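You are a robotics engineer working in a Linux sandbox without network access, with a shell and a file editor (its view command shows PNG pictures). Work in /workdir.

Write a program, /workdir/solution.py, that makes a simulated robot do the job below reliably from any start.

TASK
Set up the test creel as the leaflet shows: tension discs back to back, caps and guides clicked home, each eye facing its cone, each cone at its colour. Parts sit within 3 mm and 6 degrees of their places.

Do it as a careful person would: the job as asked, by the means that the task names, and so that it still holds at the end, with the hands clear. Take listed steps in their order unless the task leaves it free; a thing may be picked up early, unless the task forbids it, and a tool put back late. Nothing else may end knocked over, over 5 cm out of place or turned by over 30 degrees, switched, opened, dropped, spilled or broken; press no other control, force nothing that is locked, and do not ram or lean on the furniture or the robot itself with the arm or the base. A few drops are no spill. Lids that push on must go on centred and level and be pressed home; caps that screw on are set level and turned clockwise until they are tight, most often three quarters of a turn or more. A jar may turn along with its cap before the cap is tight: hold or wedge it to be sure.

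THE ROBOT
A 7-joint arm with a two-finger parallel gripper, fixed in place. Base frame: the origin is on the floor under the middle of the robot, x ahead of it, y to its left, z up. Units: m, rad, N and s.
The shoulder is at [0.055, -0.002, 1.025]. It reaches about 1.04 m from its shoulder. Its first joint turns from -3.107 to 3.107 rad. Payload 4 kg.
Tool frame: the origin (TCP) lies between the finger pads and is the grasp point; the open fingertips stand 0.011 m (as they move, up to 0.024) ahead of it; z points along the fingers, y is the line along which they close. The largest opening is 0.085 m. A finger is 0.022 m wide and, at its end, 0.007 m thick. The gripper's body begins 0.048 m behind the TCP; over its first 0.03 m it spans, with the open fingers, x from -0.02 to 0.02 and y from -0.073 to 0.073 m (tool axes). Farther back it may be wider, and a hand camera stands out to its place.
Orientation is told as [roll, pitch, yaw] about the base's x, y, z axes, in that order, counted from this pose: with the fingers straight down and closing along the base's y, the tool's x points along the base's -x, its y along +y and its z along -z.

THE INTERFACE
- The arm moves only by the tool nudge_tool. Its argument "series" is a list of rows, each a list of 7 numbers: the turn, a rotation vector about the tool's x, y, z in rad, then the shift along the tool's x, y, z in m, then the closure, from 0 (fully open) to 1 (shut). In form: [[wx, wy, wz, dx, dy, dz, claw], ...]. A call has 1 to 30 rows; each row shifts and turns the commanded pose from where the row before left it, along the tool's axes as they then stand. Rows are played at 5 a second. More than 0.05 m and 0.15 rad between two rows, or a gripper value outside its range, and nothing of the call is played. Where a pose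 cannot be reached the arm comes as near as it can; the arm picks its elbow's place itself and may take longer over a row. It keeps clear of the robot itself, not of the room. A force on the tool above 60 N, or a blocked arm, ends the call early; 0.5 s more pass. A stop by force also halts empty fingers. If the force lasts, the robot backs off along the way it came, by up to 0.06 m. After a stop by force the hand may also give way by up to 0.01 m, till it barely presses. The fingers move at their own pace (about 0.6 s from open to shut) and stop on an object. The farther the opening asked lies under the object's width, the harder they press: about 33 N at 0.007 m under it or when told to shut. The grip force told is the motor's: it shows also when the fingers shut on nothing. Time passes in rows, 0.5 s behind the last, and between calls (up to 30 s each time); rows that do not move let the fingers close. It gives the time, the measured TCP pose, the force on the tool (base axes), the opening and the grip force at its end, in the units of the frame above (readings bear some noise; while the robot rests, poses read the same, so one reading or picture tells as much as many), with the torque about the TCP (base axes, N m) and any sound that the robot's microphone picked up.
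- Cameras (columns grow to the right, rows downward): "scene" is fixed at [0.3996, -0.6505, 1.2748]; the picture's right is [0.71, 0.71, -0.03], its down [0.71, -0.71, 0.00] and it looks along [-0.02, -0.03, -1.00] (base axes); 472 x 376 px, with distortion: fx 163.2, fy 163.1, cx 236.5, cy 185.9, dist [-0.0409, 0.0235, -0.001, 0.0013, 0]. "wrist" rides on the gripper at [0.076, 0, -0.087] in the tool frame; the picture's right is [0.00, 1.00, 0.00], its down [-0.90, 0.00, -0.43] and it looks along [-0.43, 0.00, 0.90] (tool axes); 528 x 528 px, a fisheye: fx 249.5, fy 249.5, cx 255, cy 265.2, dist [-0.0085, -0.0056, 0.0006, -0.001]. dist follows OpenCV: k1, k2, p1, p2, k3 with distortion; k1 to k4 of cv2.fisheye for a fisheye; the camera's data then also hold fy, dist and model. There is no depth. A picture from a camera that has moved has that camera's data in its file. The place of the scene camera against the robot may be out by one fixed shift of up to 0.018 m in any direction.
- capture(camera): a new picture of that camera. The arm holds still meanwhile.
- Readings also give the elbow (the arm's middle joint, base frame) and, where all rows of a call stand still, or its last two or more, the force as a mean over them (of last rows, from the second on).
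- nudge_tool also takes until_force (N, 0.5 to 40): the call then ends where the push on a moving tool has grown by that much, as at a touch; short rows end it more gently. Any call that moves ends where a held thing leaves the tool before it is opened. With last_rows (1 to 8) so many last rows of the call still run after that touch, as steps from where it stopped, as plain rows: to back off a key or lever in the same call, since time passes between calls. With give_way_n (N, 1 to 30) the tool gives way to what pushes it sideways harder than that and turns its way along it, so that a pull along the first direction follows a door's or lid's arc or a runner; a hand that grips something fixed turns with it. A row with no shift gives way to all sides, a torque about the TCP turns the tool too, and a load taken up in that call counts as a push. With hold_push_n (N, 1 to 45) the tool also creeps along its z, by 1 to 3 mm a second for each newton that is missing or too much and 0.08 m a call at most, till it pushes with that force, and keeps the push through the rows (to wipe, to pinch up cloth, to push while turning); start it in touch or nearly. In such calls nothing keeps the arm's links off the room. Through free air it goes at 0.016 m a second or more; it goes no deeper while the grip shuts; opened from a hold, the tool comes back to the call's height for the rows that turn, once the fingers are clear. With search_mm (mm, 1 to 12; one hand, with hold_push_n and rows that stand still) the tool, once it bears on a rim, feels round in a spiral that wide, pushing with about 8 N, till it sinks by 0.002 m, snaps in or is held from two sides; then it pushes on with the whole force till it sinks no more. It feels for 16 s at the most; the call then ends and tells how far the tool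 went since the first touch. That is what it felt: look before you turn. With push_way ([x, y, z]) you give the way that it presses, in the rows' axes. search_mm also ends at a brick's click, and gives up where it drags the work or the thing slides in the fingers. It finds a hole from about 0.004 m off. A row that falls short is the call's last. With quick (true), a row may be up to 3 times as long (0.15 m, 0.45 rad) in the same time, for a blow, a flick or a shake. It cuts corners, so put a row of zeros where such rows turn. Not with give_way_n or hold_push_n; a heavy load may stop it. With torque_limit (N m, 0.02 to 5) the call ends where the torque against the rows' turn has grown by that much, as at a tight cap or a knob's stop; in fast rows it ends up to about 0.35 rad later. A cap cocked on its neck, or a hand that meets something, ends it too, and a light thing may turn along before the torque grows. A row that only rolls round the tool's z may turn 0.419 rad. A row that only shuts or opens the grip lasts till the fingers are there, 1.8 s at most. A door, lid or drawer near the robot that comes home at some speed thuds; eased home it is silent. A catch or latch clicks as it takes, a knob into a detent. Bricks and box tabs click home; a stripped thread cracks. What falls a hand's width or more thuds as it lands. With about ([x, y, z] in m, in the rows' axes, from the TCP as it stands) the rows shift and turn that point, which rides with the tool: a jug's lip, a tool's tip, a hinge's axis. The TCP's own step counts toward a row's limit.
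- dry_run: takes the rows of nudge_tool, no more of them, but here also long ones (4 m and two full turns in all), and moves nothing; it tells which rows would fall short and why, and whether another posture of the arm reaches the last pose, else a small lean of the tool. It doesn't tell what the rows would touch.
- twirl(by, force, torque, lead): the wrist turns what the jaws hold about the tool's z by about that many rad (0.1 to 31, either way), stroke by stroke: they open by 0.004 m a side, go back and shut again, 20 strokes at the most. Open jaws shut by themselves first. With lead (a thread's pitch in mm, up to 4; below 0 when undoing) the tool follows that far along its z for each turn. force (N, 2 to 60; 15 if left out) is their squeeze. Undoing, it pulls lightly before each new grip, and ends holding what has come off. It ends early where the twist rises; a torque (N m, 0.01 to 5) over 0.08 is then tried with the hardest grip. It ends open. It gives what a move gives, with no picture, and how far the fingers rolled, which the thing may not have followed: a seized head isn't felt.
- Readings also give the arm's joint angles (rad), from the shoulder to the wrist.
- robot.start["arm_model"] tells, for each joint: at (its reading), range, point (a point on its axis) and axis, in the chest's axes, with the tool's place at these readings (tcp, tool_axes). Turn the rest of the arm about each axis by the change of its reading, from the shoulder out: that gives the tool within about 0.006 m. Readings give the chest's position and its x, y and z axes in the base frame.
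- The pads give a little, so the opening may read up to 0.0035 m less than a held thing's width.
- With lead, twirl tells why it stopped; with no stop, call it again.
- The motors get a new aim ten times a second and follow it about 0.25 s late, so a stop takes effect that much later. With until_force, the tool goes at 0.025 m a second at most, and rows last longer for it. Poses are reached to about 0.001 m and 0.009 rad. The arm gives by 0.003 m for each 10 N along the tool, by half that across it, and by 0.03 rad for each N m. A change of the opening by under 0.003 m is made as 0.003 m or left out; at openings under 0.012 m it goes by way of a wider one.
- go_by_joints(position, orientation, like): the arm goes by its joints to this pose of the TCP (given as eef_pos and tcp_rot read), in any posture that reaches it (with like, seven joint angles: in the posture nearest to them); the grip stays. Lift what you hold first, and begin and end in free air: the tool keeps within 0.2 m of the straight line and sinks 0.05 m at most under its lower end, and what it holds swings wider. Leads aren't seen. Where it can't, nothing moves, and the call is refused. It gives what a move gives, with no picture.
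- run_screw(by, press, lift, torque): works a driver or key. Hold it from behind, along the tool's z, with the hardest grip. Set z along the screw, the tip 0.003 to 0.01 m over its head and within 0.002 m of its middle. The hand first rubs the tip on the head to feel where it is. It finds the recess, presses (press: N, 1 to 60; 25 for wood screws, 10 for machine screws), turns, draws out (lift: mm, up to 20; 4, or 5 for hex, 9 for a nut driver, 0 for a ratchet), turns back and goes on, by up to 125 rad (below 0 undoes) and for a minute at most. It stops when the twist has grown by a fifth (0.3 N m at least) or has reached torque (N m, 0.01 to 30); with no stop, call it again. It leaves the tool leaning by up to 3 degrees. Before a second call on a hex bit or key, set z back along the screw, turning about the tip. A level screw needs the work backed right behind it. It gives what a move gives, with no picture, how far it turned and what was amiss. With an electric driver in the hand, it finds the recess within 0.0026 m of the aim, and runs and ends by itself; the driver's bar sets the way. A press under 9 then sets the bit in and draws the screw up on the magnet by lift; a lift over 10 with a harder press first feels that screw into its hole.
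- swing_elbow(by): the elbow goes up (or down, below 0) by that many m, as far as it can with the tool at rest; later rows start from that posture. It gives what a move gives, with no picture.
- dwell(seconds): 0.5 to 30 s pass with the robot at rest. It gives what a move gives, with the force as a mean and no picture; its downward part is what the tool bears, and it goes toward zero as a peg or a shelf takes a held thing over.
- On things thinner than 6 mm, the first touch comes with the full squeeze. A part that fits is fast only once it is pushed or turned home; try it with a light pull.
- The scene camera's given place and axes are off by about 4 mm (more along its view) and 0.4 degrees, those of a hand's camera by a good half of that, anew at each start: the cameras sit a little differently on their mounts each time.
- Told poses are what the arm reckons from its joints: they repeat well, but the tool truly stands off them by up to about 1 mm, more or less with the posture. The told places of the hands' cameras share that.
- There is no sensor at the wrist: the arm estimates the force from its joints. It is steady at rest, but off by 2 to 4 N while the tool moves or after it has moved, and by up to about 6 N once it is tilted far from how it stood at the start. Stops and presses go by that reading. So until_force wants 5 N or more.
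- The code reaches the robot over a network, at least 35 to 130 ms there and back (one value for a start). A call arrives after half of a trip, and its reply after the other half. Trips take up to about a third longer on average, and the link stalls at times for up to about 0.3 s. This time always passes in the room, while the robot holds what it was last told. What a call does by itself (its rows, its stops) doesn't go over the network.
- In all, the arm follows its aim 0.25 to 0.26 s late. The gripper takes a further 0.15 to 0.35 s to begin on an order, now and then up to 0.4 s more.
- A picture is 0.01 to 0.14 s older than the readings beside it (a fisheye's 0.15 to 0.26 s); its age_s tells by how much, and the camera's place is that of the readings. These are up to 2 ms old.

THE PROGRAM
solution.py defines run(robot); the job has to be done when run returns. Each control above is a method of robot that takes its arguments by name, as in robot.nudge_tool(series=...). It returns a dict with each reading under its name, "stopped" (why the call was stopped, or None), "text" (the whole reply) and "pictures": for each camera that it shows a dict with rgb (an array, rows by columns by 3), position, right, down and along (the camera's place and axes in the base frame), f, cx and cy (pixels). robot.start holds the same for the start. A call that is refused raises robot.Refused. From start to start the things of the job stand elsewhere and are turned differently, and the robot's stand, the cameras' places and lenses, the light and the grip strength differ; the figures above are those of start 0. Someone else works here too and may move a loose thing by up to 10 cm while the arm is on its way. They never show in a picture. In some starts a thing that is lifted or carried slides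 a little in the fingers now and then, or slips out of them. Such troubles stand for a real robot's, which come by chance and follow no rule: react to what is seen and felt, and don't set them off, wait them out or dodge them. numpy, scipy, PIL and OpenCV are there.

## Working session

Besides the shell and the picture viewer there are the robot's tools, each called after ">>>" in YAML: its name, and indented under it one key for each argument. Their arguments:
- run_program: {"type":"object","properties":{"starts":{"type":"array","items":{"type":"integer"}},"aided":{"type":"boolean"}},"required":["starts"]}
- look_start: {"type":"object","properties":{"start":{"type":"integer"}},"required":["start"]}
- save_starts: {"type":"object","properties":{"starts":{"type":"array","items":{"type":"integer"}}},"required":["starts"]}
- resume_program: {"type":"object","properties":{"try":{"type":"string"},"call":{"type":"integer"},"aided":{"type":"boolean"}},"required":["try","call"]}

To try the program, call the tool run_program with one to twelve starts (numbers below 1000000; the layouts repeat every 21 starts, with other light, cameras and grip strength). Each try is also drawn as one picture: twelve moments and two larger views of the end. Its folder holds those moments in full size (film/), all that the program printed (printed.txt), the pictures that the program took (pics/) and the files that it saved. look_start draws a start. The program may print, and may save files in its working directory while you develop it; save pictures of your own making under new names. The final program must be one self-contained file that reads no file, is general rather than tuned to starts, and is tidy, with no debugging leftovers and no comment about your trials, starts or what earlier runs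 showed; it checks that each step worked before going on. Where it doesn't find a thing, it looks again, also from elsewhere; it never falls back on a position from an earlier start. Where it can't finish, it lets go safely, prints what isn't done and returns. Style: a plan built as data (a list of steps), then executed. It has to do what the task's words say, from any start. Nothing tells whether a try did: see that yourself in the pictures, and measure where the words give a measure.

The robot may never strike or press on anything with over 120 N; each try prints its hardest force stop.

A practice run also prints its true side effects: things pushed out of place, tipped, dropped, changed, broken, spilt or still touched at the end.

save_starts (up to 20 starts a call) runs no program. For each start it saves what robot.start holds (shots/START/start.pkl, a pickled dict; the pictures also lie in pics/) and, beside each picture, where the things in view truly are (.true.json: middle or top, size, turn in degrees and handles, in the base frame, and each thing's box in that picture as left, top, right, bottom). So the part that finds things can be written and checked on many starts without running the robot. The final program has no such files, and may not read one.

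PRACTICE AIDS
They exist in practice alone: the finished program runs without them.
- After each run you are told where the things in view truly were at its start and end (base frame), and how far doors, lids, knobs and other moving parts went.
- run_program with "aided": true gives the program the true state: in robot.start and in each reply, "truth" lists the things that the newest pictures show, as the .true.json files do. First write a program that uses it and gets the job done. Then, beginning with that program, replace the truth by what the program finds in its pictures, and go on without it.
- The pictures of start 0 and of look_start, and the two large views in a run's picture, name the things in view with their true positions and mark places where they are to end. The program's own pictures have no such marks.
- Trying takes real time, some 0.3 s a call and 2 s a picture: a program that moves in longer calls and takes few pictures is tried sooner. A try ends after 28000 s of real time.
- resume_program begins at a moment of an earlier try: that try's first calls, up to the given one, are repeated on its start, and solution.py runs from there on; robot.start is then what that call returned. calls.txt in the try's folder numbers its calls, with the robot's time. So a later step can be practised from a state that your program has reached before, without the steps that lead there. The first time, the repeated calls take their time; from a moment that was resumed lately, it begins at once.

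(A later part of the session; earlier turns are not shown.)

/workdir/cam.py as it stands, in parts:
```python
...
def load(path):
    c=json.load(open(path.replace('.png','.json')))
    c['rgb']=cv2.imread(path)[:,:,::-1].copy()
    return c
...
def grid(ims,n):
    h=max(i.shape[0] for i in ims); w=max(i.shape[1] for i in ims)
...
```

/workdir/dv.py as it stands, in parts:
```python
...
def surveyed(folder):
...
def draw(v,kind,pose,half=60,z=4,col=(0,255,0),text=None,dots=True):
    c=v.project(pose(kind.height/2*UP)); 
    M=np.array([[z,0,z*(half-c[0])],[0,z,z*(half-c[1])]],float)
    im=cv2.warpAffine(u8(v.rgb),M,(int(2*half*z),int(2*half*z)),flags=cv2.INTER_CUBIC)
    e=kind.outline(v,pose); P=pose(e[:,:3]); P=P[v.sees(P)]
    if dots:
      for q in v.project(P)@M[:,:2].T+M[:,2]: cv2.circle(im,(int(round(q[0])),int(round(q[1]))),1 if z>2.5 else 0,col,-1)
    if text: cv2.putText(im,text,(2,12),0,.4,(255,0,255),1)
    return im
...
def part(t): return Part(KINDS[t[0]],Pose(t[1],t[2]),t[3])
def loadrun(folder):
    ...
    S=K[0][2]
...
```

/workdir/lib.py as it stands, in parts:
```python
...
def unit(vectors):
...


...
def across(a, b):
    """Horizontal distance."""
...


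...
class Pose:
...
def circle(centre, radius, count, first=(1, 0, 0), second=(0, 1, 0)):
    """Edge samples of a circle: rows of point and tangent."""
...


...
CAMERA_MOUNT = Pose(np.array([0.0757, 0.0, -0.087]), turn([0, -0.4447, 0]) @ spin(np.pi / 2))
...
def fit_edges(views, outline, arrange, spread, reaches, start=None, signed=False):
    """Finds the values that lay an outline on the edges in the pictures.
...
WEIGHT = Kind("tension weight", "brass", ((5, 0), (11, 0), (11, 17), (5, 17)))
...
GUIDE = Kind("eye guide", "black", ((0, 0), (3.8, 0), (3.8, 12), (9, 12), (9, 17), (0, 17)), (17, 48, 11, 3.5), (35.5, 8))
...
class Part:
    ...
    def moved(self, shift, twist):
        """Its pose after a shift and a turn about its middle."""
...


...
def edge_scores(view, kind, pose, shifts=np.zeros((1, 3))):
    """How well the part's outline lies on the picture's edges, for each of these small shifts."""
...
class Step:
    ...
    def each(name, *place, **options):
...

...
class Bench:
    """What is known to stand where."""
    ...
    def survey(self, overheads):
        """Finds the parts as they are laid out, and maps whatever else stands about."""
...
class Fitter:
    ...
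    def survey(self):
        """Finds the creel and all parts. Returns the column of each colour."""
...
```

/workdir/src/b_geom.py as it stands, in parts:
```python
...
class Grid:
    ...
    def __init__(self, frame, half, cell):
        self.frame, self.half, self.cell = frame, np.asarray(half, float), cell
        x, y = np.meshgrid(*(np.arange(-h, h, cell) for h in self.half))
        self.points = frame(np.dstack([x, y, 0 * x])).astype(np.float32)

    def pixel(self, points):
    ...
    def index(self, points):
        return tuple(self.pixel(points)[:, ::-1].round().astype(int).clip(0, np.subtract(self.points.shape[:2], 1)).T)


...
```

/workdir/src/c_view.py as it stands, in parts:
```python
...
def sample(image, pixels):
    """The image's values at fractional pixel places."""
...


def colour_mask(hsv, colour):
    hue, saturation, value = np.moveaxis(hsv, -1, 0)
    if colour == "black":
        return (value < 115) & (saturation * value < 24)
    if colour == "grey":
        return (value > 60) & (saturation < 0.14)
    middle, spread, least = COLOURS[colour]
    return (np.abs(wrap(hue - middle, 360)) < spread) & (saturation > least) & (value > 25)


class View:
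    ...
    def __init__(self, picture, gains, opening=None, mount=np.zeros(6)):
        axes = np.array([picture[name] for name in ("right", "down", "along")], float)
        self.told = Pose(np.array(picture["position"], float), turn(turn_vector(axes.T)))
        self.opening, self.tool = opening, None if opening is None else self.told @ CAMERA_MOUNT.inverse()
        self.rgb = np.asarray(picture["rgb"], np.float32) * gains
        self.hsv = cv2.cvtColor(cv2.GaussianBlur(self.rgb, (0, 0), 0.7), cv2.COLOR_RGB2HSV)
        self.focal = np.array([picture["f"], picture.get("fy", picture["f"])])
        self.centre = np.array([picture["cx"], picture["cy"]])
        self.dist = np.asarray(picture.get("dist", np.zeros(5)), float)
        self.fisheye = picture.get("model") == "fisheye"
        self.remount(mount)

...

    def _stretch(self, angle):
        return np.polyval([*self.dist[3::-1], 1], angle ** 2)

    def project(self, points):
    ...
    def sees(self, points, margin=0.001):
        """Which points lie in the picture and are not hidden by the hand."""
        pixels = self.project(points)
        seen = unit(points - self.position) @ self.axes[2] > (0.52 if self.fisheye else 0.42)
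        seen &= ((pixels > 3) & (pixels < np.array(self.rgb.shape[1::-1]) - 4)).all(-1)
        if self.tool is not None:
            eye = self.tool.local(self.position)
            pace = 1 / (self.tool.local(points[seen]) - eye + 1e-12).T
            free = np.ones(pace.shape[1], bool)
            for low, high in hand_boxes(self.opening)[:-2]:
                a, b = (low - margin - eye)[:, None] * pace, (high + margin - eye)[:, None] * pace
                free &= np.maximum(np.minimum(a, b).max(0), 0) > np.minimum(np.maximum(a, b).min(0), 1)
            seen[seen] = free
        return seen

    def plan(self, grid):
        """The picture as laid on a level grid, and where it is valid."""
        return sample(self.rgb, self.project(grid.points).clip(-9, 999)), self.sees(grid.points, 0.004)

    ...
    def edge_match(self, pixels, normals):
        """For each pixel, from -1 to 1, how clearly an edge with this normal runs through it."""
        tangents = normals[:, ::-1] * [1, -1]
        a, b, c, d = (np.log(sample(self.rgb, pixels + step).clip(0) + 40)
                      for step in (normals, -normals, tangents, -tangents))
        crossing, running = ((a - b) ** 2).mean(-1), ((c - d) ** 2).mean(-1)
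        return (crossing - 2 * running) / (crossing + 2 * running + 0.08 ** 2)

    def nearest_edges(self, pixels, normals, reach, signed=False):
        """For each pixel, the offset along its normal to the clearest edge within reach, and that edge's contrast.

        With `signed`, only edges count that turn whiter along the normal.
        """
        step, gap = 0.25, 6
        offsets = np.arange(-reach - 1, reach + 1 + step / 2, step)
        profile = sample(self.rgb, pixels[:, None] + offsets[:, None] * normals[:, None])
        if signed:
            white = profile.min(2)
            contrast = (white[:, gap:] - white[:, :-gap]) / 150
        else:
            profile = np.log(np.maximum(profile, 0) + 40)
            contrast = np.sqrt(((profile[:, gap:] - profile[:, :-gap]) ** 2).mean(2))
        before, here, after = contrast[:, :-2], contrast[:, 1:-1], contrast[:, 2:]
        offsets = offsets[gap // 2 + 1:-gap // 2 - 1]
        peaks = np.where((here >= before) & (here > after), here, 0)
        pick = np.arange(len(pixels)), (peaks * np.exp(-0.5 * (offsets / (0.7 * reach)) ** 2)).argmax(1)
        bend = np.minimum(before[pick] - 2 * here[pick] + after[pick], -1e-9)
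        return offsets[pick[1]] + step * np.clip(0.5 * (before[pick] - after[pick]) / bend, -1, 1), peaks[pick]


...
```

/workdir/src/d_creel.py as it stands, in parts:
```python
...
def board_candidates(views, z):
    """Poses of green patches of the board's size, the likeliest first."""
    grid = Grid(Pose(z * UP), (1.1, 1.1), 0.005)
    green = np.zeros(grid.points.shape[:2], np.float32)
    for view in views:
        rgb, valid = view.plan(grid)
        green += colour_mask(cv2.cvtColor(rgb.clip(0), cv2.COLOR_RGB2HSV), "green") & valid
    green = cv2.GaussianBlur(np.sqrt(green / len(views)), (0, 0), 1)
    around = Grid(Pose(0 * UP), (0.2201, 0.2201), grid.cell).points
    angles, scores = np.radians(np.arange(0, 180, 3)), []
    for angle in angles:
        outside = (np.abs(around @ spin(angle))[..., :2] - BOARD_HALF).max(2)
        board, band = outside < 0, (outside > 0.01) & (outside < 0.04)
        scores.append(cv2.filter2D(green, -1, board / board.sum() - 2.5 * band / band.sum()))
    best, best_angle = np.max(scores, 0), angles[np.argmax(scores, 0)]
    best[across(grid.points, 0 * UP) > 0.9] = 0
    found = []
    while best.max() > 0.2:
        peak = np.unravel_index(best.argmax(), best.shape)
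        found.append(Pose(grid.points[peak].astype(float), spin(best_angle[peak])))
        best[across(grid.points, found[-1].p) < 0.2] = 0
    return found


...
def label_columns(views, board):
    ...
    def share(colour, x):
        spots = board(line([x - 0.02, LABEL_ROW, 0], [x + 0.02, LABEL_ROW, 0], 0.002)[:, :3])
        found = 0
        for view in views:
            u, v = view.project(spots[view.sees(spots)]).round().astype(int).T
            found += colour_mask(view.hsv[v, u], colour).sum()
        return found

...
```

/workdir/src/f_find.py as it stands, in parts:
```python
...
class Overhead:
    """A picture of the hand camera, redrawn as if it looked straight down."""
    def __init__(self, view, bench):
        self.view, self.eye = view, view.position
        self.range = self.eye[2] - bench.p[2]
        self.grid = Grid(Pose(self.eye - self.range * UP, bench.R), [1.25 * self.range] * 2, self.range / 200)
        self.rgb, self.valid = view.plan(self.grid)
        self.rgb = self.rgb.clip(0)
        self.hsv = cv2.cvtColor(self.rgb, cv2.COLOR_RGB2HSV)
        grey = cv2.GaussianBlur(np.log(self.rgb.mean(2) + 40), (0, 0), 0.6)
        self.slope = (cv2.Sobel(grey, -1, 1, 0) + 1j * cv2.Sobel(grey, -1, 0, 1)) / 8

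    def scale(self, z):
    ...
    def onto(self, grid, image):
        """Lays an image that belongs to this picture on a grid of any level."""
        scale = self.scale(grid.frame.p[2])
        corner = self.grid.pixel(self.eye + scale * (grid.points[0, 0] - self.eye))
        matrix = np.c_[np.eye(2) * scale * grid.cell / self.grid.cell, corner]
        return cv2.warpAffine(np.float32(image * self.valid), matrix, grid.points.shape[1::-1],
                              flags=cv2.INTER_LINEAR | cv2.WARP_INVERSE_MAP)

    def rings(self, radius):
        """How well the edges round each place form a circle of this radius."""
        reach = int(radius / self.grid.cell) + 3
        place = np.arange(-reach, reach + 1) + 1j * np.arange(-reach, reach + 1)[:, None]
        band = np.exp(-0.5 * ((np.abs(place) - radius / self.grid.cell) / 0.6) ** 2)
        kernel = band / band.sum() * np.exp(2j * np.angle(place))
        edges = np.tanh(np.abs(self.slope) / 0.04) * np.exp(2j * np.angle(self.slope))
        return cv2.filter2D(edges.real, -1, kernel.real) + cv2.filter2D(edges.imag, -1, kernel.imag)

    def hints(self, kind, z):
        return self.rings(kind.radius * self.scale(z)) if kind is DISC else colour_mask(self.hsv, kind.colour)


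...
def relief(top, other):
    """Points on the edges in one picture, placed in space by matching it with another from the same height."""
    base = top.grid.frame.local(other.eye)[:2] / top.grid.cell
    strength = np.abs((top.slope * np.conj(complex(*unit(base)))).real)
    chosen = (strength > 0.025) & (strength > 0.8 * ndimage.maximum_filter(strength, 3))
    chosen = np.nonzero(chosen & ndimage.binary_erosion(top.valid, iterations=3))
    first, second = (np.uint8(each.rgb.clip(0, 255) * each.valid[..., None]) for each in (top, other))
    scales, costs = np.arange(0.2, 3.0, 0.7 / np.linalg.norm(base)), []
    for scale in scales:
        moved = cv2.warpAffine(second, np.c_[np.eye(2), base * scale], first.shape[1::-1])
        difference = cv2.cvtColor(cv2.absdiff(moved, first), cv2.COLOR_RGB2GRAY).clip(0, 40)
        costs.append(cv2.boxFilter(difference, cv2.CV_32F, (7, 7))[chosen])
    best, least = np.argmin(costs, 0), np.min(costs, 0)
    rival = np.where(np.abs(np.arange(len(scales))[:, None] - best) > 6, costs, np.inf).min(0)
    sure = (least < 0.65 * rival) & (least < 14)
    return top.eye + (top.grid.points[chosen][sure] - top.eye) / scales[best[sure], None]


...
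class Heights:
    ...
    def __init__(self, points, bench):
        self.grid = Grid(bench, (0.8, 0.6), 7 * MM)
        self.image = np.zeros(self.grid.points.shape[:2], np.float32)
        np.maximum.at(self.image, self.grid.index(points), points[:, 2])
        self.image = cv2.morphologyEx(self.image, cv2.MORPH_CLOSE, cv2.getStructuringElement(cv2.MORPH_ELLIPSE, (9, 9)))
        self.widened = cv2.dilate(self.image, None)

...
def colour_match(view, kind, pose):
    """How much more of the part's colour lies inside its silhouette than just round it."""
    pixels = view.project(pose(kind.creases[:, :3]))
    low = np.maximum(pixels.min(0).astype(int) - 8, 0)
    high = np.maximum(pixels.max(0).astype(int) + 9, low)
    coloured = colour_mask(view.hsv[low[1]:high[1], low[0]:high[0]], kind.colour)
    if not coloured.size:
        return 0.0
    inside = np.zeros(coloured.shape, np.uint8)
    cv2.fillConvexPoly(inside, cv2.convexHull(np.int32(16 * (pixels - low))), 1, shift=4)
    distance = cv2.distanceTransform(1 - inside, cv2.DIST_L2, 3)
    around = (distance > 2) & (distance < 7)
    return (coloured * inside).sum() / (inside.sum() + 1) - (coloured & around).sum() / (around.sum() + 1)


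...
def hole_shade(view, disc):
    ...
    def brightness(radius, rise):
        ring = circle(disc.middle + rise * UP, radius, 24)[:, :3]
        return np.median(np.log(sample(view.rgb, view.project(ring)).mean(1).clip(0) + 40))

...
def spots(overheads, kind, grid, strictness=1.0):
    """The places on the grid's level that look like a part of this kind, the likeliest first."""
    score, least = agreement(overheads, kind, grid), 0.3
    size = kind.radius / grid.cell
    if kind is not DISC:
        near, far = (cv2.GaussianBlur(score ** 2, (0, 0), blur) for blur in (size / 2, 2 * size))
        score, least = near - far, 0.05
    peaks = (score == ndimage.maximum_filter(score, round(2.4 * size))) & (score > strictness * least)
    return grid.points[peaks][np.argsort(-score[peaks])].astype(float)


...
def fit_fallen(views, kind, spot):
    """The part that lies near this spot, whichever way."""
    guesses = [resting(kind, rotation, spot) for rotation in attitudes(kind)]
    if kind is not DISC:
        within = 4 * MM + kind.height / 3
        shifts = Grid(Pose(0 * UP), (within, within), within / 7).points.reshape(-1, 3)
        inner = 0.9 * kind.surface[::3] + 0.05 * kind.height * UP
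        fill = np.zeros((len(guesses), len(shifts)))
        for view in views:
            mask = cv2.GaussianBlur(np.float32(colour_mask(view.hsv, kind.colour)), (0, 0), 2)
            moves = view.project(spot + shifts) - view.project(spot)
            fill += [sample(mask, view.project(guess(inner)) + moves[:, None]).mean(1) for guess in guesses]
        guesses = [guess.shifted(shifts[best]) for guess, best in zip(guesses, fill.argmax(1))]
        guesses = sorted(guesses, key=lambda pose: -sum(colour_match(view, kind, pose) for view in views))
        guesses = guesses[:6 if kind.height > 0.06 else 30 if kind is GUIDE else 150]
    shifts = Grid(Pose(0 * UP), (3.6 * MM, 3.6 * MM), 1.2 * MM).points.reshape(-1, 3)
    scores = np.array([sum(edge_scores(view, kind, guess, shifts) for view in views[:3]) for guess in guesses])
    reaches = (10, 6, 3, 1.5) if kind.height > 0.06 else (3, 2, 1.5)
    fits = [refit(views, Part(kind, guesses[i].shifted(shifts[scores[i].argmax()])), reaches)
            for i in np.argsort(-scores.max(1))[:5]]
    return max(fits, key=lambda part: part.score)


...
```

View /workdir/runs/011_start4/film.png

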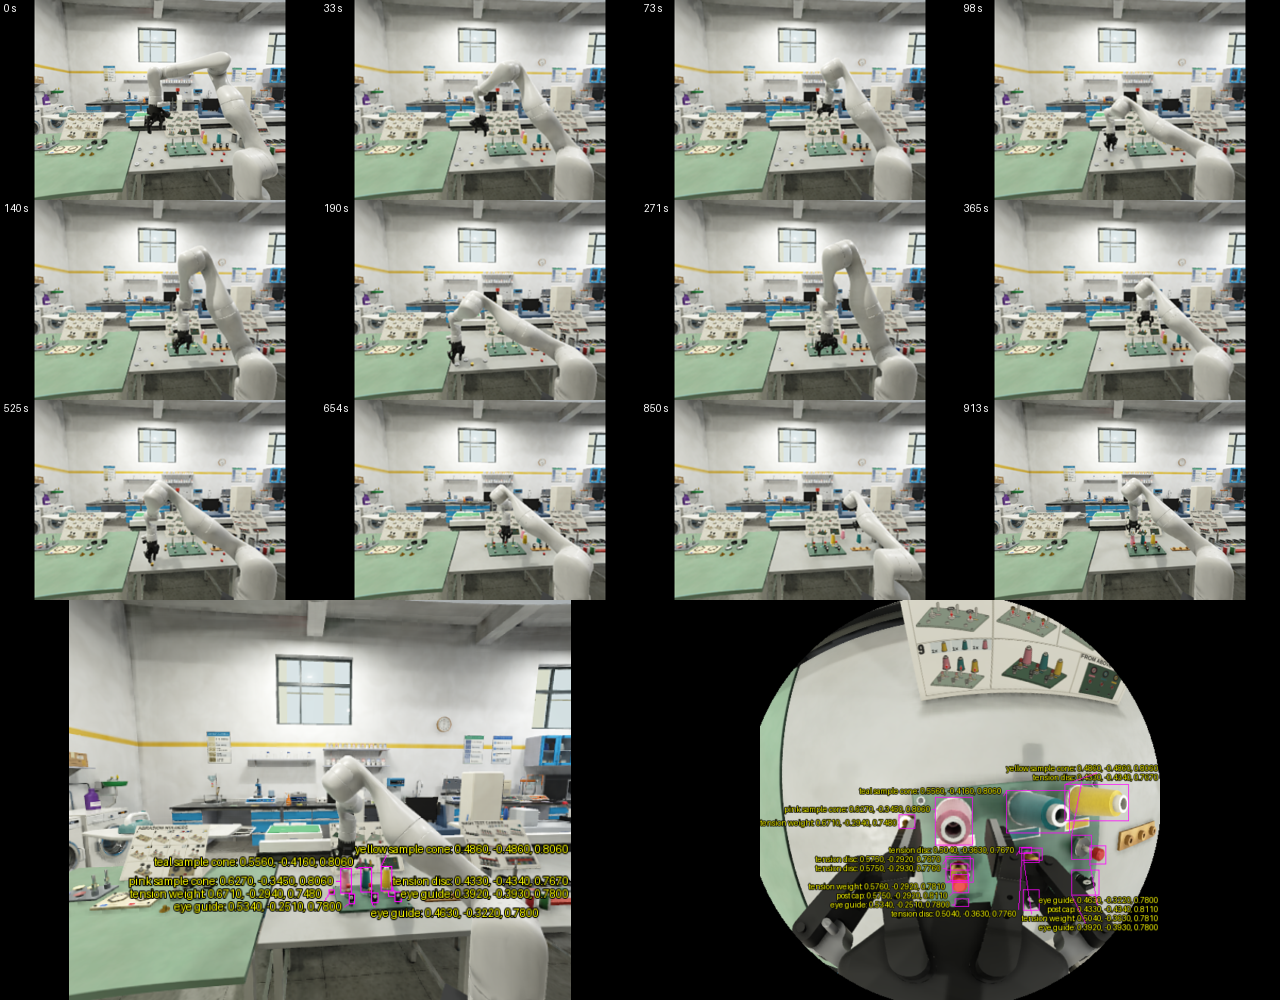

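```bash
cd /workdir && cat > t11.py <<'E'
import pickle,glob,sys,numpy as np
from scipy.spatial.transform import Rotation
np.set_printoptions(precision=1,suppress=True)
def things(r):
    t=r.get('truth',[]); return t['things'] if isinstance(t,dict) else t
for f in sorted(sum([glob.glob(a+'/log.pkl') for a in sys.argv[1:]],[])):
    log=pickle.load(open(f,'rb')); tr=None;n=0
    for i,(nm,kw,r) in enumerate(log):
        if nm!='nudge_tool' or 'eef_pos' not in r: continue
        s=kw['series']
        if len(s)==1 and s[0][6]==1 and not any(s[0][:6]) and tr is None: tr=[]
        if tr is not None and (s[-1][6]<1 or r['width']<.012):
            if len(tr)>1:
                n+=1
                d=np.array([t[1] for t in tr]); d=d-d[0]; tl=[t[2] for t in tr]
                if np.abs(d).max()>2 or max(tl)-min(tl)>3:
                    k=[0]+[j for j in range(1,len(tr)) if np.abs(d[j]-d[j-1]).max()>1.4 or abs(tl[j]-tl[j-1])>2]
                    print(f[5:-8],tr[0][3],' '.join('%d:%s %s%s'%(tr[j][0],d[j],tl[j],tr[j][4]) for j in k))
            tr=None
        if tr is not None:
            R=Rotation.from_euler('xyz',r['tcp_rot']).as_matrix()@np.diag([-1.,1,-1]); p=np.array(r['eef_pos'])
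            T=[t for t in things(r) if not tr or t['name']==tr[0][3]]; c=p+R@(tr[0][1]/1e3 if tr else np.array([0,0,.02]))
            t=min([t for t in T if 'block' not in t['name']],key=lambda t:np.linalg.norm(t['centre']-c),default=None)
            if t and np.linalg.norm(t['centre']-c)<(.015 if tr else .03): tr.append((i,(t['centre']-p)@R*1e3,t.get('tilt',0),t['name'],'F' if 'until_force' in kw else ''))
    print(f,n)
E
python3 t11.py runs/01[01]_*
```

```text
010_start0 tension weight 227:[0. 0. 0.] 0F 228:[-2.1 -0.  -8.3] 0F
010_start0 post cap 236:[0. 0. 0.] 0 244:[-1.4 -0.2 -7.1] 1F
010_start0 post cap 253:[0. 0. 0.] 0 262:[-1.8  0.4 -7.9] 0F
010_start0 eye guide 288:[0. 0. 0.] 1 297:[-1.4 -0.4 -7.3] 0F
runs/010_start0/log.pkl 16
010_start8 post cap 242:[0. 0. 0.] 0 252:[-1.9 -0.3 -5.6] 1F
010_start8 post cap 260:[0. 0. 0.] 0 270:[-0.6 -0.  -2.3] 1F 271:[-0.9 -0.1 -6.2] 0F
010_start8 eye guide 299:[0. 0. 0.] 0 309:[-2.6 -0.9 -9.7] 0F
runs/010_start8/log.pkl 14
010_start9 post cap 236:[0. 0. 0.] 0 239:[-0.5  0.1  1.8] 0 244:[ -3.3   0.3 -10.3] 0F
010_start9 post cap 252:[0. 0. 0.] 0 260:[ -2.7  -0.  -10.5] 0F
010_start9 eye guide 285:[0. 0. 0.] 0 294:[-1.8  0.9 -8.7] 0F
runs/010_start9/log.pkl 10
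011_start1 yellow sample cone 345:[0. 0. 0.] 0 348:[-0.4 -0.6 -0.5] 10 354:[ 0.9 -0.7 -0. ] 0
runs/011_start1/log.pkl 16
runs/011_start2/log.pkl 13
runs/011_start3/log.pkl 15
011_start4 tension disc 118:[0. 0. 0.] 180 121:[-0.5 -0.5 -0.9] 180 126:[-0.7 -0.3 -3.6] 179F
runs/011_start4/log.pkl 14
011_start5 tension disc 84:[0. 0. 0.] 0 87:[-0.2 -0.4 -4.1] 0
011_start5 tension disc 114:[0. 0. 0.] 180 117:[-0.4  0.9 -3.4] 180
011_start5 eye guide 307:[0. 0. 0.] 0 319:[-2.1 -0.1 -9.9] 0F
runs/011_start5/log.pkl 17
011_start7 tension disc 140:[0. 0. 0.] 180 143:[-0.1 -0.5  0.4] 174
runs/011_start7/log.pkl 18
```

```bash
cd /workdir && cat > t12.py <<'E'
from dv import *
import sys
for f in sorted(sum([glob.glob(a+'/log.pkl') for a in sys.argv[1:]],[])):
    log,V,K,B=loadrun(f[:-8]); g=None; out=[]
    for tag,i,k in K:
        if tag not in('gripped','inhand'): continue
        h=part(k['part']); v=V[i]
        ray=unit(h.middle-CAMERA_MOUNT.p); side=np.cross([0,1,0],ray)
        sh=np.arange(-.007,.007,.0004)[:,None]*side
        sc=np.array([edge_scores(v,h.kind,v.tool@h.moved(0,[0,a,0]),sh@v.tool.R.T) for a in np.arange(-.3,.31,.1)]); a,b=np.unravel_index(sc.argmax(),sc.shape)
        x,su=fit_edges([v],h.kind.outline,lambda x:v.tool@h.moved(x[0]*side+x[1]*ray+[0,x[3],0],[0,x[2],0]),(.004,.004,.2,.0005),(2,1.5),np.array([sh[b]@side,0,.1*(a-3),0]))
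        x=x*[1e3,1e3,57.3,1e3]
        if tag=='gripped': g=x
        elif g is not None:
            d=x-g; out.append(d)
            if abs(d[0])>1 or abs(d[2])>5 or abs(x[0])>1.3: print(f[5:-8],i,h.kind.name,g,x,round(su,2))
    print(f,np.median(np.abs(out),0))
E
OMP_NUM_THREADS=1 python3 t12.py runs/01[01]_*; grep -A8 '^31[0-3] seen' runs/011_start4/notes.txt | cut -c1-150; grep -A8 SEARCH runs/011_start4/notes.txt | tail -4|cut -c1-150
```

```text
010_start0 89 tension disc [ -0.6   0.4 -12.5   0. ] [-1.2  0.6  3.9 -0.1] 0.76
runs/010_start0/log.pkl [0.1 0.5 0.6 0. ]
010_start8 86 tension disc [-0.2  3.1 -4.3  0.1] [-0.1  1.7  3.2  0.2] 0.71
010_start8 105 tension disc [-1.   0.5  4.6  0.2] [-1.2  0.7 -3.7  0.2] 0.71
010_start8 122 tension disc [-0.7  0.5 -4.4  0.2] [-0.2  2.5  4.1  0.1] 0.87
010_start8 139 tension disc [-0.3  0.4 -3.6  0.2] [-0.4  0.1  2.8  0.2] 0.72
010_start8 193 tension weight [-0.8  1.3 -4.9  0.2] [-1.4  1.  -9.6  0.2] 0.83
runs/010_start8/log.pkl [0.1 0.5 0.7 0.1]
010_start9 106 tension disc [-1.1  2.1  4.8 -0.2] [-2.3 -0.2 -5.9 -0.1] 0.66
010_start9 223 tension weight [-0.1  4.2  2.4  0.2] [-0.4  0.2 -5.   0.1] 0.76
010_start9 240 post cap [ 0.   2.  -2.6  0.1] [2.2 1.1 7.1 0.1] 0.74
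010_start9 289 eye guide [ 0.2 -1.1 -0.9  0.1] [-1.  -1.7 -6.7 -0.1] 0.49
010_start9 306 eye guide [ 0.5 -0.9 -0.5  0.2] [-0.6  1.1 -3.4  0. ] 0.58
010_start9 327 eye guide [0.5 0.9 0.7 0.1] [-1.2 -0.9 -5.8  0. ] 0.55
runs/010_start9/log.pkl [0.2 1.4 1.9 0.1]
011_start1 123 tension disc [ 0.1  2.4 -5.8 -0.1] [-0.2 -0.6  3.4 -0.1] 0.67
011_start1 266 post cap [-0.1  3.   0.1 -0.2] [-0.1  2.6 -7.5 -0.1] 0.75
011_start1 307 eye guide [ 5.5 -1.  12.4  0.3] [ 6.1  1.5 13.3  0. ] 0.78
011_start1 349 yellow cone [-0.1  0.7 -0.1 -0. ] [ -5.5   0.5 -12.1   0.2] 0.49
runs/011_start1/log.pkl [0.2 1.  1.6 0.1]
011_start2 72 tension disc [-0.2  0.4  5.1  0.1] [-0.7 -0.5 -3.9  0.2] 0.74
011_start2 88 tension disc [-1.   1.8 -2.9  0.2] [-1.2  1.4  2.6  0.1] 0.8
011_start2 120 tension disc [-0.7 -0.   4.5  0.1] [-0.8  0.7 -3.3  0.2] 0.81
011_start2 152 tension disc [ 0.1  2.2 -1.9  0.1] [-0.2  2.3  3.4  0.2] 0.75
runs/011_start2/log.pkl [0.2 0.8 1.3 0.1]
011_start3 104 tension disc [-0.2  2.8 -3.8  0. ] [-0.4  0.3  5.6  0.4] 0.68
011_start3 134 tension disc [-0.6  1.  -4.9  0.5] [-0.3  1.8  3.3  0.4] 0.66
011_start3 183 tension disc [ 1.1 -2.1 -5.5  0.5] [ 0.8 -0.7  4.   0.3] 0.45
011_start3 237 tension weight [ -3.1   9.3 -18.7   0.3] [-0.5  4.3  4.1  0.4] 0.74
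011_start3 330 eye guide [ 0.4  2.3 -0.   0.6] [-0.7  3.1 -3.6  0.5] 0.5
011_start3 372 eye guide [-0.5  2.  -0.4  0.6] [-1.4  1.2 -3.7  0.3] 0.56
runs/011_start3/log.pkl [0.3 1.  1.2 0.1]
011_start4 105 tension disc [-0.   1.7 -0.7  0.3] [-0.4  1.3  4.5  0.6] 0.64
011_start4 299 tension weight [ 0.3 -1.7 -2.2  0.7] [ 2.1  3.2 -2.7  0.5] 0.79
011_start4 381 eye guide [ 0.1  1.8 -0.5  0.6] [-1.2 -0.4 -5.5  0.6] 0.59
011_start4 401 eye guide [0.2 2.2 0.6 0. ] [-1.4 -1.1 -6.3  0.5] 0.57
runs/011_start4/log.pkl [0.3 0.7 0.8 0.1]
011_start5 88 tension disc [-0.3  1.5 -1.5  0.1] [-2.8 -0.9 -2.3  0.1] 0.66
011_start5 103 tension disc [-0.2  3.1 -2.5  0.3] [-0.8 -0.3  4.   0.4] 0.7
011_start5 118 tension disc [-0.1  2.9 -2.7  0.1] [-3.  -1.5 -2.5  0.1] 0.72
runs/011_start5/log.pkl [0.1 1.1 0.6 0.1]
011_start7 82 tension disc [-0.5  4.1 -3.4  0.1] [-0.9  0.5  4.9  0.2] 0.84
011_start7 192 tension disc [-0.   0.3 -3.1  0. ] [-0.2  0.1  3.   0.1] 0.72
011_start7 259 tension weight [-0.   4.7  2.4  0.1] [0.8 0.3 7.5 0.2] 0.7
runs/011_start7/log.pkl [0.2 1.4 1.1 0.1]
311 seen [299.0 -441.5 747.5] 0.70 [-0.5 0.9 -0.0] 0.79  cost 0.00 tilt -0.00 -0.00 twist 0.00 0.00 w 18.00
314 grip 18.00 35.00 [-0.2 -0.3 -0.2]
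318 in hand 0.37 0.43 [-7.5 -0.0 11.0] 0 18.00
320 thread 0.28 4.89 [-0.8 1.1 -0.6]
321 SEARCH time_s: 619.7
eef_pos: [0.5727, -0.2914, 0.8303]
tcp_rot: [-0.003, 0.019, 2.635]
ft_force: [-1.4, -0.2, 0.4]
mean force: [-1.91, 0.48, 7.05]
wrist_torque: [-0.01, -0.29, -0.06]
width: 0.018
finger_for [-2.0 1.1 -0.0]
322 down 0.09 [0.0 -1.8 0.4]
```

```bash
cd /workdir && cat > t13.py <<'E'
from dv import *
import sys
ims=[]
for f,p,kind in (('runs/011_start1',[0.215,-0.639,.75],GUIDE),('runs/011_start7',[0.574,-0.278,.75],GUIDE),('runs/011_start4',[0.671,-0.294,.74],WEIGHT)):
    log,V,K,B=loadrun(f); print(f,[(t[0],(t[1]*1e3).round(),round(t[3],2)) for t in K[0][2]['loose'] if t[0]==kind.name])
    vs=sorted([v for i,v in V.items() if 8<i<63],key=lambda v:np.linalg.norm(v.position-p))[:5]
    row=[draw(v,kind,Pose(np.array(p)),55,2.2,dots=False) for v in vs]
    C=K[0][2]['clutter']; C=C[across(C,p)<.12]; C=C[np.argsort(C[:,2])]; im=np.zeros_like(row[0])
    for c in C: cv2.circle(im,(int(121+(c[0]-p[0])*1e3),int(121-(c[1]-p[1])*1e3)),3,[int(x) for x in cv2.applyColorMap(np.uint8([[min(255,(c[2]-.74)*2000)]]),cv2.COLORMAP_JET)[0,0][::-1]],-1)
    cv2.circle(im,(121,121),11,(255,255,255),1)
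    ims.append(np.hstack(row+[im]))
cv2.imwrite('v/a.png',np.vstack(ims)[:,:,::-1])
E
OMP_NUM_THREADS=1 python3 t13.py
```

```text
runs/011_start1 [('eye guide', array([ 217., -638.,  750.]), np.float64(0.6)), ('eye guide', array([ 174., -680.,  749.]), np.float64(0.58)), ('eye guide', array([ 260., -597.,  750.]), np.float64(0.54))]
runs/011_start7 [('eye guide', array([ 535., -165.,  749.]), np.float64(0.55)), ('eye guide', array([ 555., -221.,  749.]), np.float64(0.53)), ('eye guide', array([ 456., -441.,  749.]), np.float64(0.33))]
runs/011_start4 [('tension weight', array([589., -32., 739.]), np.float64(0.69)), ('tension weight', array([ 635., -245.,  740.]), np.float64(0.68)), ('tension weight', array([ 672., -295.,  739.]), np.float64(0.68))]
```

View /workdir/v/a.png

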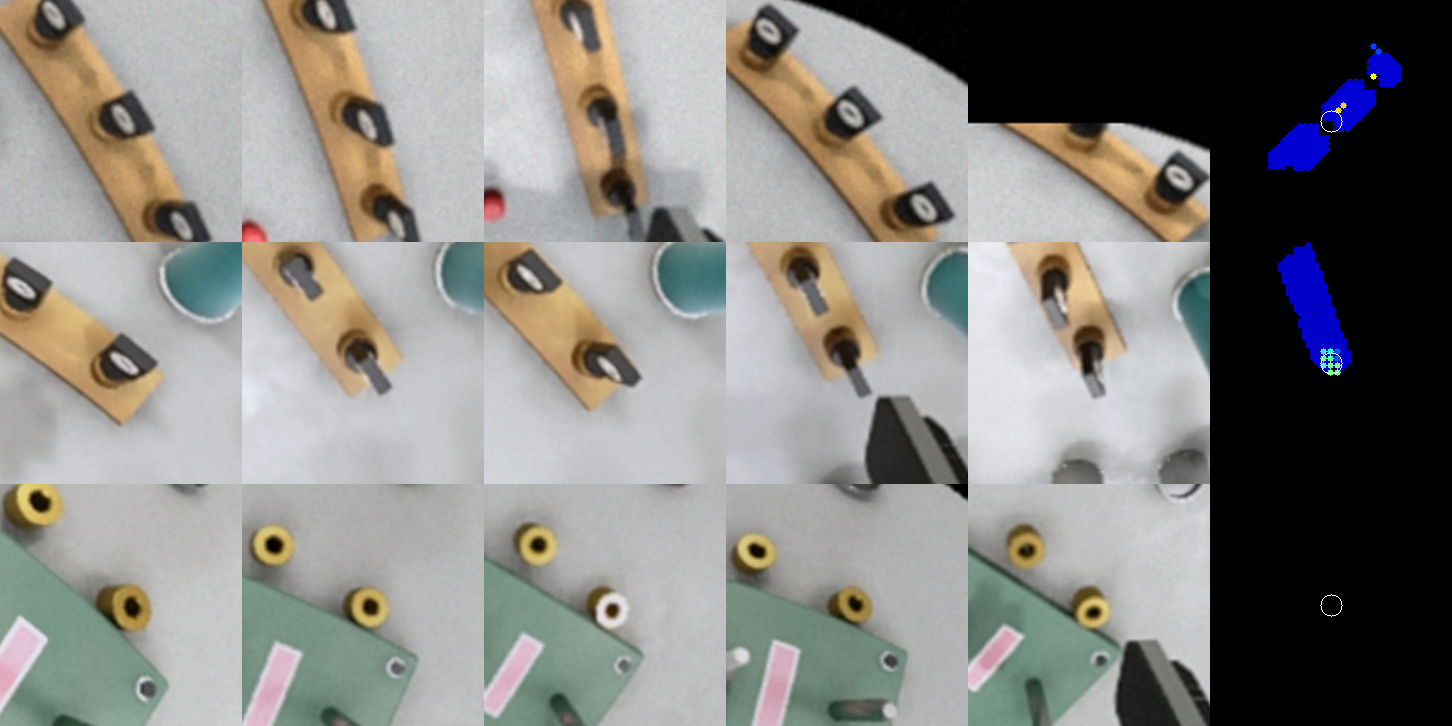

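```bash
cd /workdir && cat > t14.py <<'E'
from dv import *
import resource
B,vs=surveyed('runs/009_start8')
b=Bench(B); t=time.time(); b.survey([Overhead(v,b.top) for v in vs[5:31]]); print(time.time()-t,len(b.clutter),len(b.loose),resource.getrusage(0).ru_maxrss/1e3,np.round([p.score for p in b.loose],2).tolist())
E
OMP_NUM_THREADS=1 python3 t14.py; cp -r src src_v1
python3 - <<'E'
import re
def sub(f,a,b,n=1):
    s=open('/workdir/src/'+f).read(); assert a in s,(f,a); open('/workdir/src/'+f,'w').write(s.replace(a,b))
sub('b_geom.py','''        x, y = np.meshgrid(*(np.arange(-h, h, cell) for h in self.half))
        self.points = frame(np.dstack([x, y, 0 * x])).astype(np.float32)
''','''        self.shape = tuple(np.ceil(2 * self.half[::-1] / cell - 1e-6).astype(int))

    def point(self, rows, columns):
        return self.frame(np.stack([columns, rows, 0 * rows], -1) * self.cell - [*self.half, 0])

    @property
    def points(self):
        return self.point(*np.indices(self.shape))
''')
sub('b_geom.py','np.subtract(self.points.shape[:2], 1)','np.subtract(self.shape, 1)')
sub('c_view.py','''def colour_mask(hsv, colour):
    hue, saturation, value = np.moveaxis(hsv, -1, 0)''','''def colour_mask(rgb, colour):
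    hue, saturation, value = cv2.split(cv2.cvtColor(np.float32(rgb), cv2.COLOR_RGB2HSV))''')
sub('c_view.py','''        self.rgb = np.asarray(picture["rgb"], np.float32) * gains
        self.hsv = cv2.cvtColor(cv2.GaussianBlur(self.rgb, (0, 0), 0.7), cv2.COLOR_RGB2HSV)
''','''        self.raw, self.gains = np.ascontiguousarray(picture["rgb"], np.uint8), gains
''')
sub('c_view.py','''    def _stretch(self''','''    def colours(self, pixels):
        return sample(self.raw, pixels) * self.gains

    def mask(self, colour, window=np.s_[:, :]):
        return colour_mask(cv2.GaussianBlur(self.raw[window] * self.gains, (0, 0), 0.7), colour)

    def _stretch(self''')
sub('c_view.py','self.rgb.shape','self.raw.shape')
sub('c_view.py','''        return sample(self.rgb, self.project(grid.points).clip(-9, 999)), self.sees(grid.points, 0.004)''','''        bands = np.array_split(grid.points, 8)
        return (np.vstack([np.uint8(self.colours(self.project(band).clip(-9, 999)).clip(0, 255)) for band in bands]),
                np.vstack([self.sees(band, 0.004) for band in bands]))''')
sub('c_view.py','np.log(sample(self.rgb, pixels + step).clip(0) + 40)\n                      for','np.log(self.colours(pixels + step) + 40) for')
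sub('c_view.py','sample(self.rgb, pixels[:, None]','self.colours(pixels[:, None]')
sub('c_view.py','np.log(np.maximum(profile, 0) + 40)','np.log(profile + 40)')
sub('d_creel.py','np.zeros(grid.points.shape[:2], np.float32)','np.zeros(grid.shape, np.float32)')
sub('d_creel.py','colour_mask(cv2.cvtColor(rgb.clip(0), cv2.COLOR_RGB2HSV), "green")','colour_mask(rgb, "green")')
sub('d_creel.py','''    angles, scores = np.radians(np.arange(0, 180, 3)), []
    for angle in angles:''','''    best, best_angle = np.zeros((2, *grid.shape))
    for angle in np.radians(np.arange(0, 180, 3)):''')
sub('d_creel.py','''        scores.append(cv2.filter2D(green, -1, board / board.sum() - 2.5 * band / band.sum()))
    best, best_angle = np.max(scores, 0), angles[np.argmax(scores, 0)]
''','''        score = cv2.filter2D(green, -1, board / board.sum() - 2.5 * band / band.sum())
        best_angle[score > best], best = angle, np.maximum(best, score)
''')
sub('d_creel.py','grid.points[peak].astype(float)','grid.point(*peak)')
sub('d_creel.py','colour_mask(view.hsv[v, u], colour).sum()','view.mask(colour)[v, u].sum()')
sub('f_find.py','''        self.rgb = self.rgb.clip(0)
        self.hsv = cv2.cvtColor(self.rgb, cv2.COLOR_RGB2HSV)
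        grey = cv2.GaussianBlur(np.log(self.rgb.mean(2) + 40), (0, 0), 0.6)
        self.slope = (cv2.Sobel(grey, -1, 1, 0) + 1j * cv2.Sobel(grey, -1, 0, 1)) / 8
''','''
    def slope(self):
        grey = cv2.GaussianBlur(np.log(self.rgb.mean(2, np.float32) + 40), (0, 0), 0.6)
        return (cv2.Sobel(grey, -1, 1, 0) + 1j * cv2.Sobel(grey, -1, 0, 1)) / 8
''')
sub('f_find.py','grid.points[0, 0]','grid.point(0, 0)')
sub('f_find.py','grid.points.shape[1::-1]','grid.shape[::-1]')
sub('f_find.py','''        edges = np.tanh(np.abs(self.slope) / 0.04) * np.exp(2j * np.angle(self.slope))''','''        slope = self.slope()
        edges = np.tanh(np.abs(slope) / 0.04) * (slope / (np.abs(slope) + 1e-9)) ** 2''')
sub('f_find.py','colour_mask(self.hsv, kind.colour)','colour_mask(self.rgb, kind.colour)')
sub('f_find.py','top.slope *','top.slope() *')
sub('f_find.py','np.uint8(each.rgb.clip(0, 255) * each.valid[..., None])','each.rgb * each.valid[..., None]')
sub('f_find.py','top.grid.points[chosen][sure]','top.grid.point(*chosen)[sure]')
sub('f_find.py','self.grid.points.shape[:2]','self.grid.shape')
sub('f_find.py','''    high = np.maximum(pixels.max(0).astype(int) + 9, low)
    coloured = colour_mask(view.hsv[low[1]:high[1], low[0]:high[0]], kind.colour)
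    if not coloured.size:
        return 0.0
''','''    high = np.minimum(pixels.max(0).astype(int) + 9, view.raw.shape[1::-1])
    if (high <= low).any():
        return 0.0
    coloured = view.mask(kind.colour, np.s_[low[1]:high[1], low[0]:high[0]])
''')
sub('f_find.py','sample(view.rgb, view.project(ring)).mean(1).clip(0)','view.colours(view.project(ring)).mean(1)')
sub('f_find.py','grid.points[peaks][np.argsort(-score[peaks])].astype(float)','grid.point(*np.nonzero(peaks))[np.argsort(-score[peaks])]')
sub('f_find.py','colour_mask(view.hsv, kind.colour)','view.mask(kind.colour)')
E
sed -i 's/u8(v.rgb)/u8(v.raw*v.gains)/' dv.py; ./build.sh dev_rec.py; OMP_NUM_THREADS=1 python3 t14.py; cat dev_survey.py | tail -12; cat t3.py t3r.py
```

```text
23.80483102798462 9238 18 657.264 [0.82, 0.81, 0.8, 0.79, 0.76, 0.72, 0.71, 0.69, 0.67, 0.64, 0.63, 0.61, 0.59, 0.58, 0.57, 0.52, 0.47, 0.46]
21.15796208381653 9212 18 191.82 [0.82, 0.81, 0.8, 0.79, 0.76, 0.72, 0.71, 0.69, 0.67, 0.64, 0.63, 0.61, 0.59, 0.58, 0.57, 0.52, 0.47, 0.46]
    b=recognise_board(vs[0],board_candidates(vs,z)[0])
    for y,tw,t in ((0.06,0,0.5),(0.02,-2,0),(0.02,2,0)):
        arm.move(Hold(b([0,y,0.13]),h+tw,t),rest=2); vs.append(arm.look())
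    B,arm.mount,su=calibrate(vs,b)
    print(B.p.round(4),np.degrees(B.yaw).round(2),(arm.mount*1e3).round(1),round(su,2))
    d=across(B.p,arm.shoulder)
    for aa,r,z,tw,t in ((np.linspace(.65,-.8,13),min(d-.04,.58),.29,np.pi/2,0),(np.linspace(-.75,.75,13),d+.04,.40,0,.45)):
      for i,a in enumerate(aa):
        c=arm.shoulder+spin(h+a)[:,0]*(r+.018*(-1)**i); c[2]=B.p[2]+z
        H=Hold(c,h+a+tw,t).with_camera_at(c)
        s=arm.move(H,rest=2); arm.look()
        if s or np.linalg.norm(H.p-arm.pose.p)>.003: print(s,H.p-arm.pose.p)
from dv import *
import sys
FL=np.diag([1.,-1,-1])
def go(folder):
  B,vs=surveyed(folder); T=truth(int(folder.split('start')[1])%21)
  bench=B.shifted(-.014*UP)
  O=[Overhead(v,bench) for v in vs[5:31]]
  out=[]; S=Heights(standing_points(O,bench),bench)
  for kind in [DISC,WEIGHT,CAP,GUIDE,*CONES.values()]:
    for rank,f in enumerate(find_upright(O,kind,bench,(.6,.36),S)):
        V=f.views
        t=min(T,key=lambda t:across(t['centre'],f.middle)); d=f.middle-t['centre']
        ok=across(d,0*UP)<.012 and kind.name.split()[-1] in t['name']
        ex=[]
        if kind is DISC:
            ex=[*f.info,f.info[2]+2*(f.info[1]-f.info[0])]
        out.append((folder,kind.name,ok,rank,f.score,d*1e3,t['tilt'],ex,B.local(f.middle),t['name']))
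  return out
if __name__=='__main__':
  from multiprocessing import Pool
  t=time.time()
  R=sum(Pool(2).map(go,sorted(glob.glob('runs/00[89]_*'))),[]); print(time.time()-t)
  pickle.dump(R,open('t3.pkl','wb'))
import pickle,numpy as np
np.set_printoptions(precision=2,suppress=True,linewidth=200)
R=pickle.load(open('t3.pkl','rb'))
for k in dict.fromkeys(r[1] for r in R):
    g=[r for r in R if r[1]==k and r[2]]; b=sorted([r for r in R if r[1]==k and not r[2]],key=lambda r:-r[4])
    print(k,len(g),'rank',max(r[3] for r in g),'score',np.sort([r[4] for r in g])[:5],'err',np.abs([r[5] for r in g]).max(0),'false',len(b),np.array([r[4] for r in b[:16]]))
for t in (0,180):
    X=np.array([r[7] for r in R if r[1]=='tension disc' and r[2] and r[6]==t]); X=np.c_[X,X[:,0]-X[:,1]]
    print(t,len(X)); print(np.percentile(X,[0,10,50,90,100],axis=0))
```

```bash
cd /workdir && for k in cap guide; do cat runs/011_start[1235]/notes.txt | awk -v k=$k '/==/{on=($0~k); if(on) printf "\n"} on&&/ thread /{printf "th %s ",$4} on&&/ down /{printf "dn %s ",$3} on&&/ press /{printf "| %s z%s F%s %s ",$3,$6,$9,$10}'; done; echo; grep -h '^[0-9]* down' runs/011_start[1235]/notes.txt | awk '$3>2.5' | head
```

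```text
th -0.16 dn 0.04 | 18 z-1.1] F1.6] [snap] 
th -0.32 dn 0.28 | 18 z0.3] F2.1] [] | 25 z-1.4] F4.0] [] | 40 z-2.8] F6.5] [snap] 
th 0.40 dn 0.00 | 18 z-1.1] F3.5] [snap] 
th 0.06 dn -0.04 | 18 z-1.3] F-1.3] [snap] 
th -0.22 dn 0.08 | 18 z0.1] F1.6] [] | 25 z-1.3] F1.8] [snap] 
th -0.11 dn 0.09 | 18 z0.1] F1.6] [] | 25 z-1.5] F2.4] [snap] 
th -0.10 dn -0.10 | 18 z-0.1] F1.8] [] | 25 z-1.9] F0.9] [snap] 
th 0.42 dn 0.12 | 18 z-1.3] F0.8] [snap] 
th 0.17 dn 0.47 | 18 z0.5] F0.8] [] | 25 z-0.6] F2.3] [] | 40 z-1.8] F3.9] [snap] 
th -0.26 dn 0.04 | 18 z-1.4] F1.1] [snap] 
th -0.02 dn -0.02 | 18 z-0.0] F1.5] [] | 25 z-2.6] F1.2] [snap] 
th 0.14 dn 0.34 | 18 z-0.2] F1.7] [] | 25 z-2.4] F1.2] [snap] 
th -0.45 dn 0.25 | 25 z-0.1] F2.4] [] | 40 z-12.6] F36.4] [snap] 
th -0.02 dn 0.38 | 25 z-1.8] F1.6] [snap] 

th 0.51 dn 0.51 | 25 z-0.7] F1.2] [snap] 
th -0.05 dn 0.95 | 25 z-1.2] F2.1] [snap] 
th 6.80 dn 1.10 | 25 z-0.3] F1.3] [snap] 
th 0.35 dn 1.75 | 25 z-0.1] F0.7] [] | 40 z-1.9] F0.0] [snap] 
th -0.25 dn 0.95 | 25 z-1.3] F3.1] [snap] 
th -0.07 dn 1.03 | 25 z0.0] F1.5] [] | 40 z-8.8] F2.2] [snap] 
th -0.33 dn 1.27 | 25 z-1.4] F0.0] [snap] 
th 0.39 dn 1.09 | 25 z0.0] F1.4] [] | 40 z-11.3] F36.2] [snap] 
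th 0.15 dn 1.05 | 25 z-0.2] F2.5] [snap] 
```

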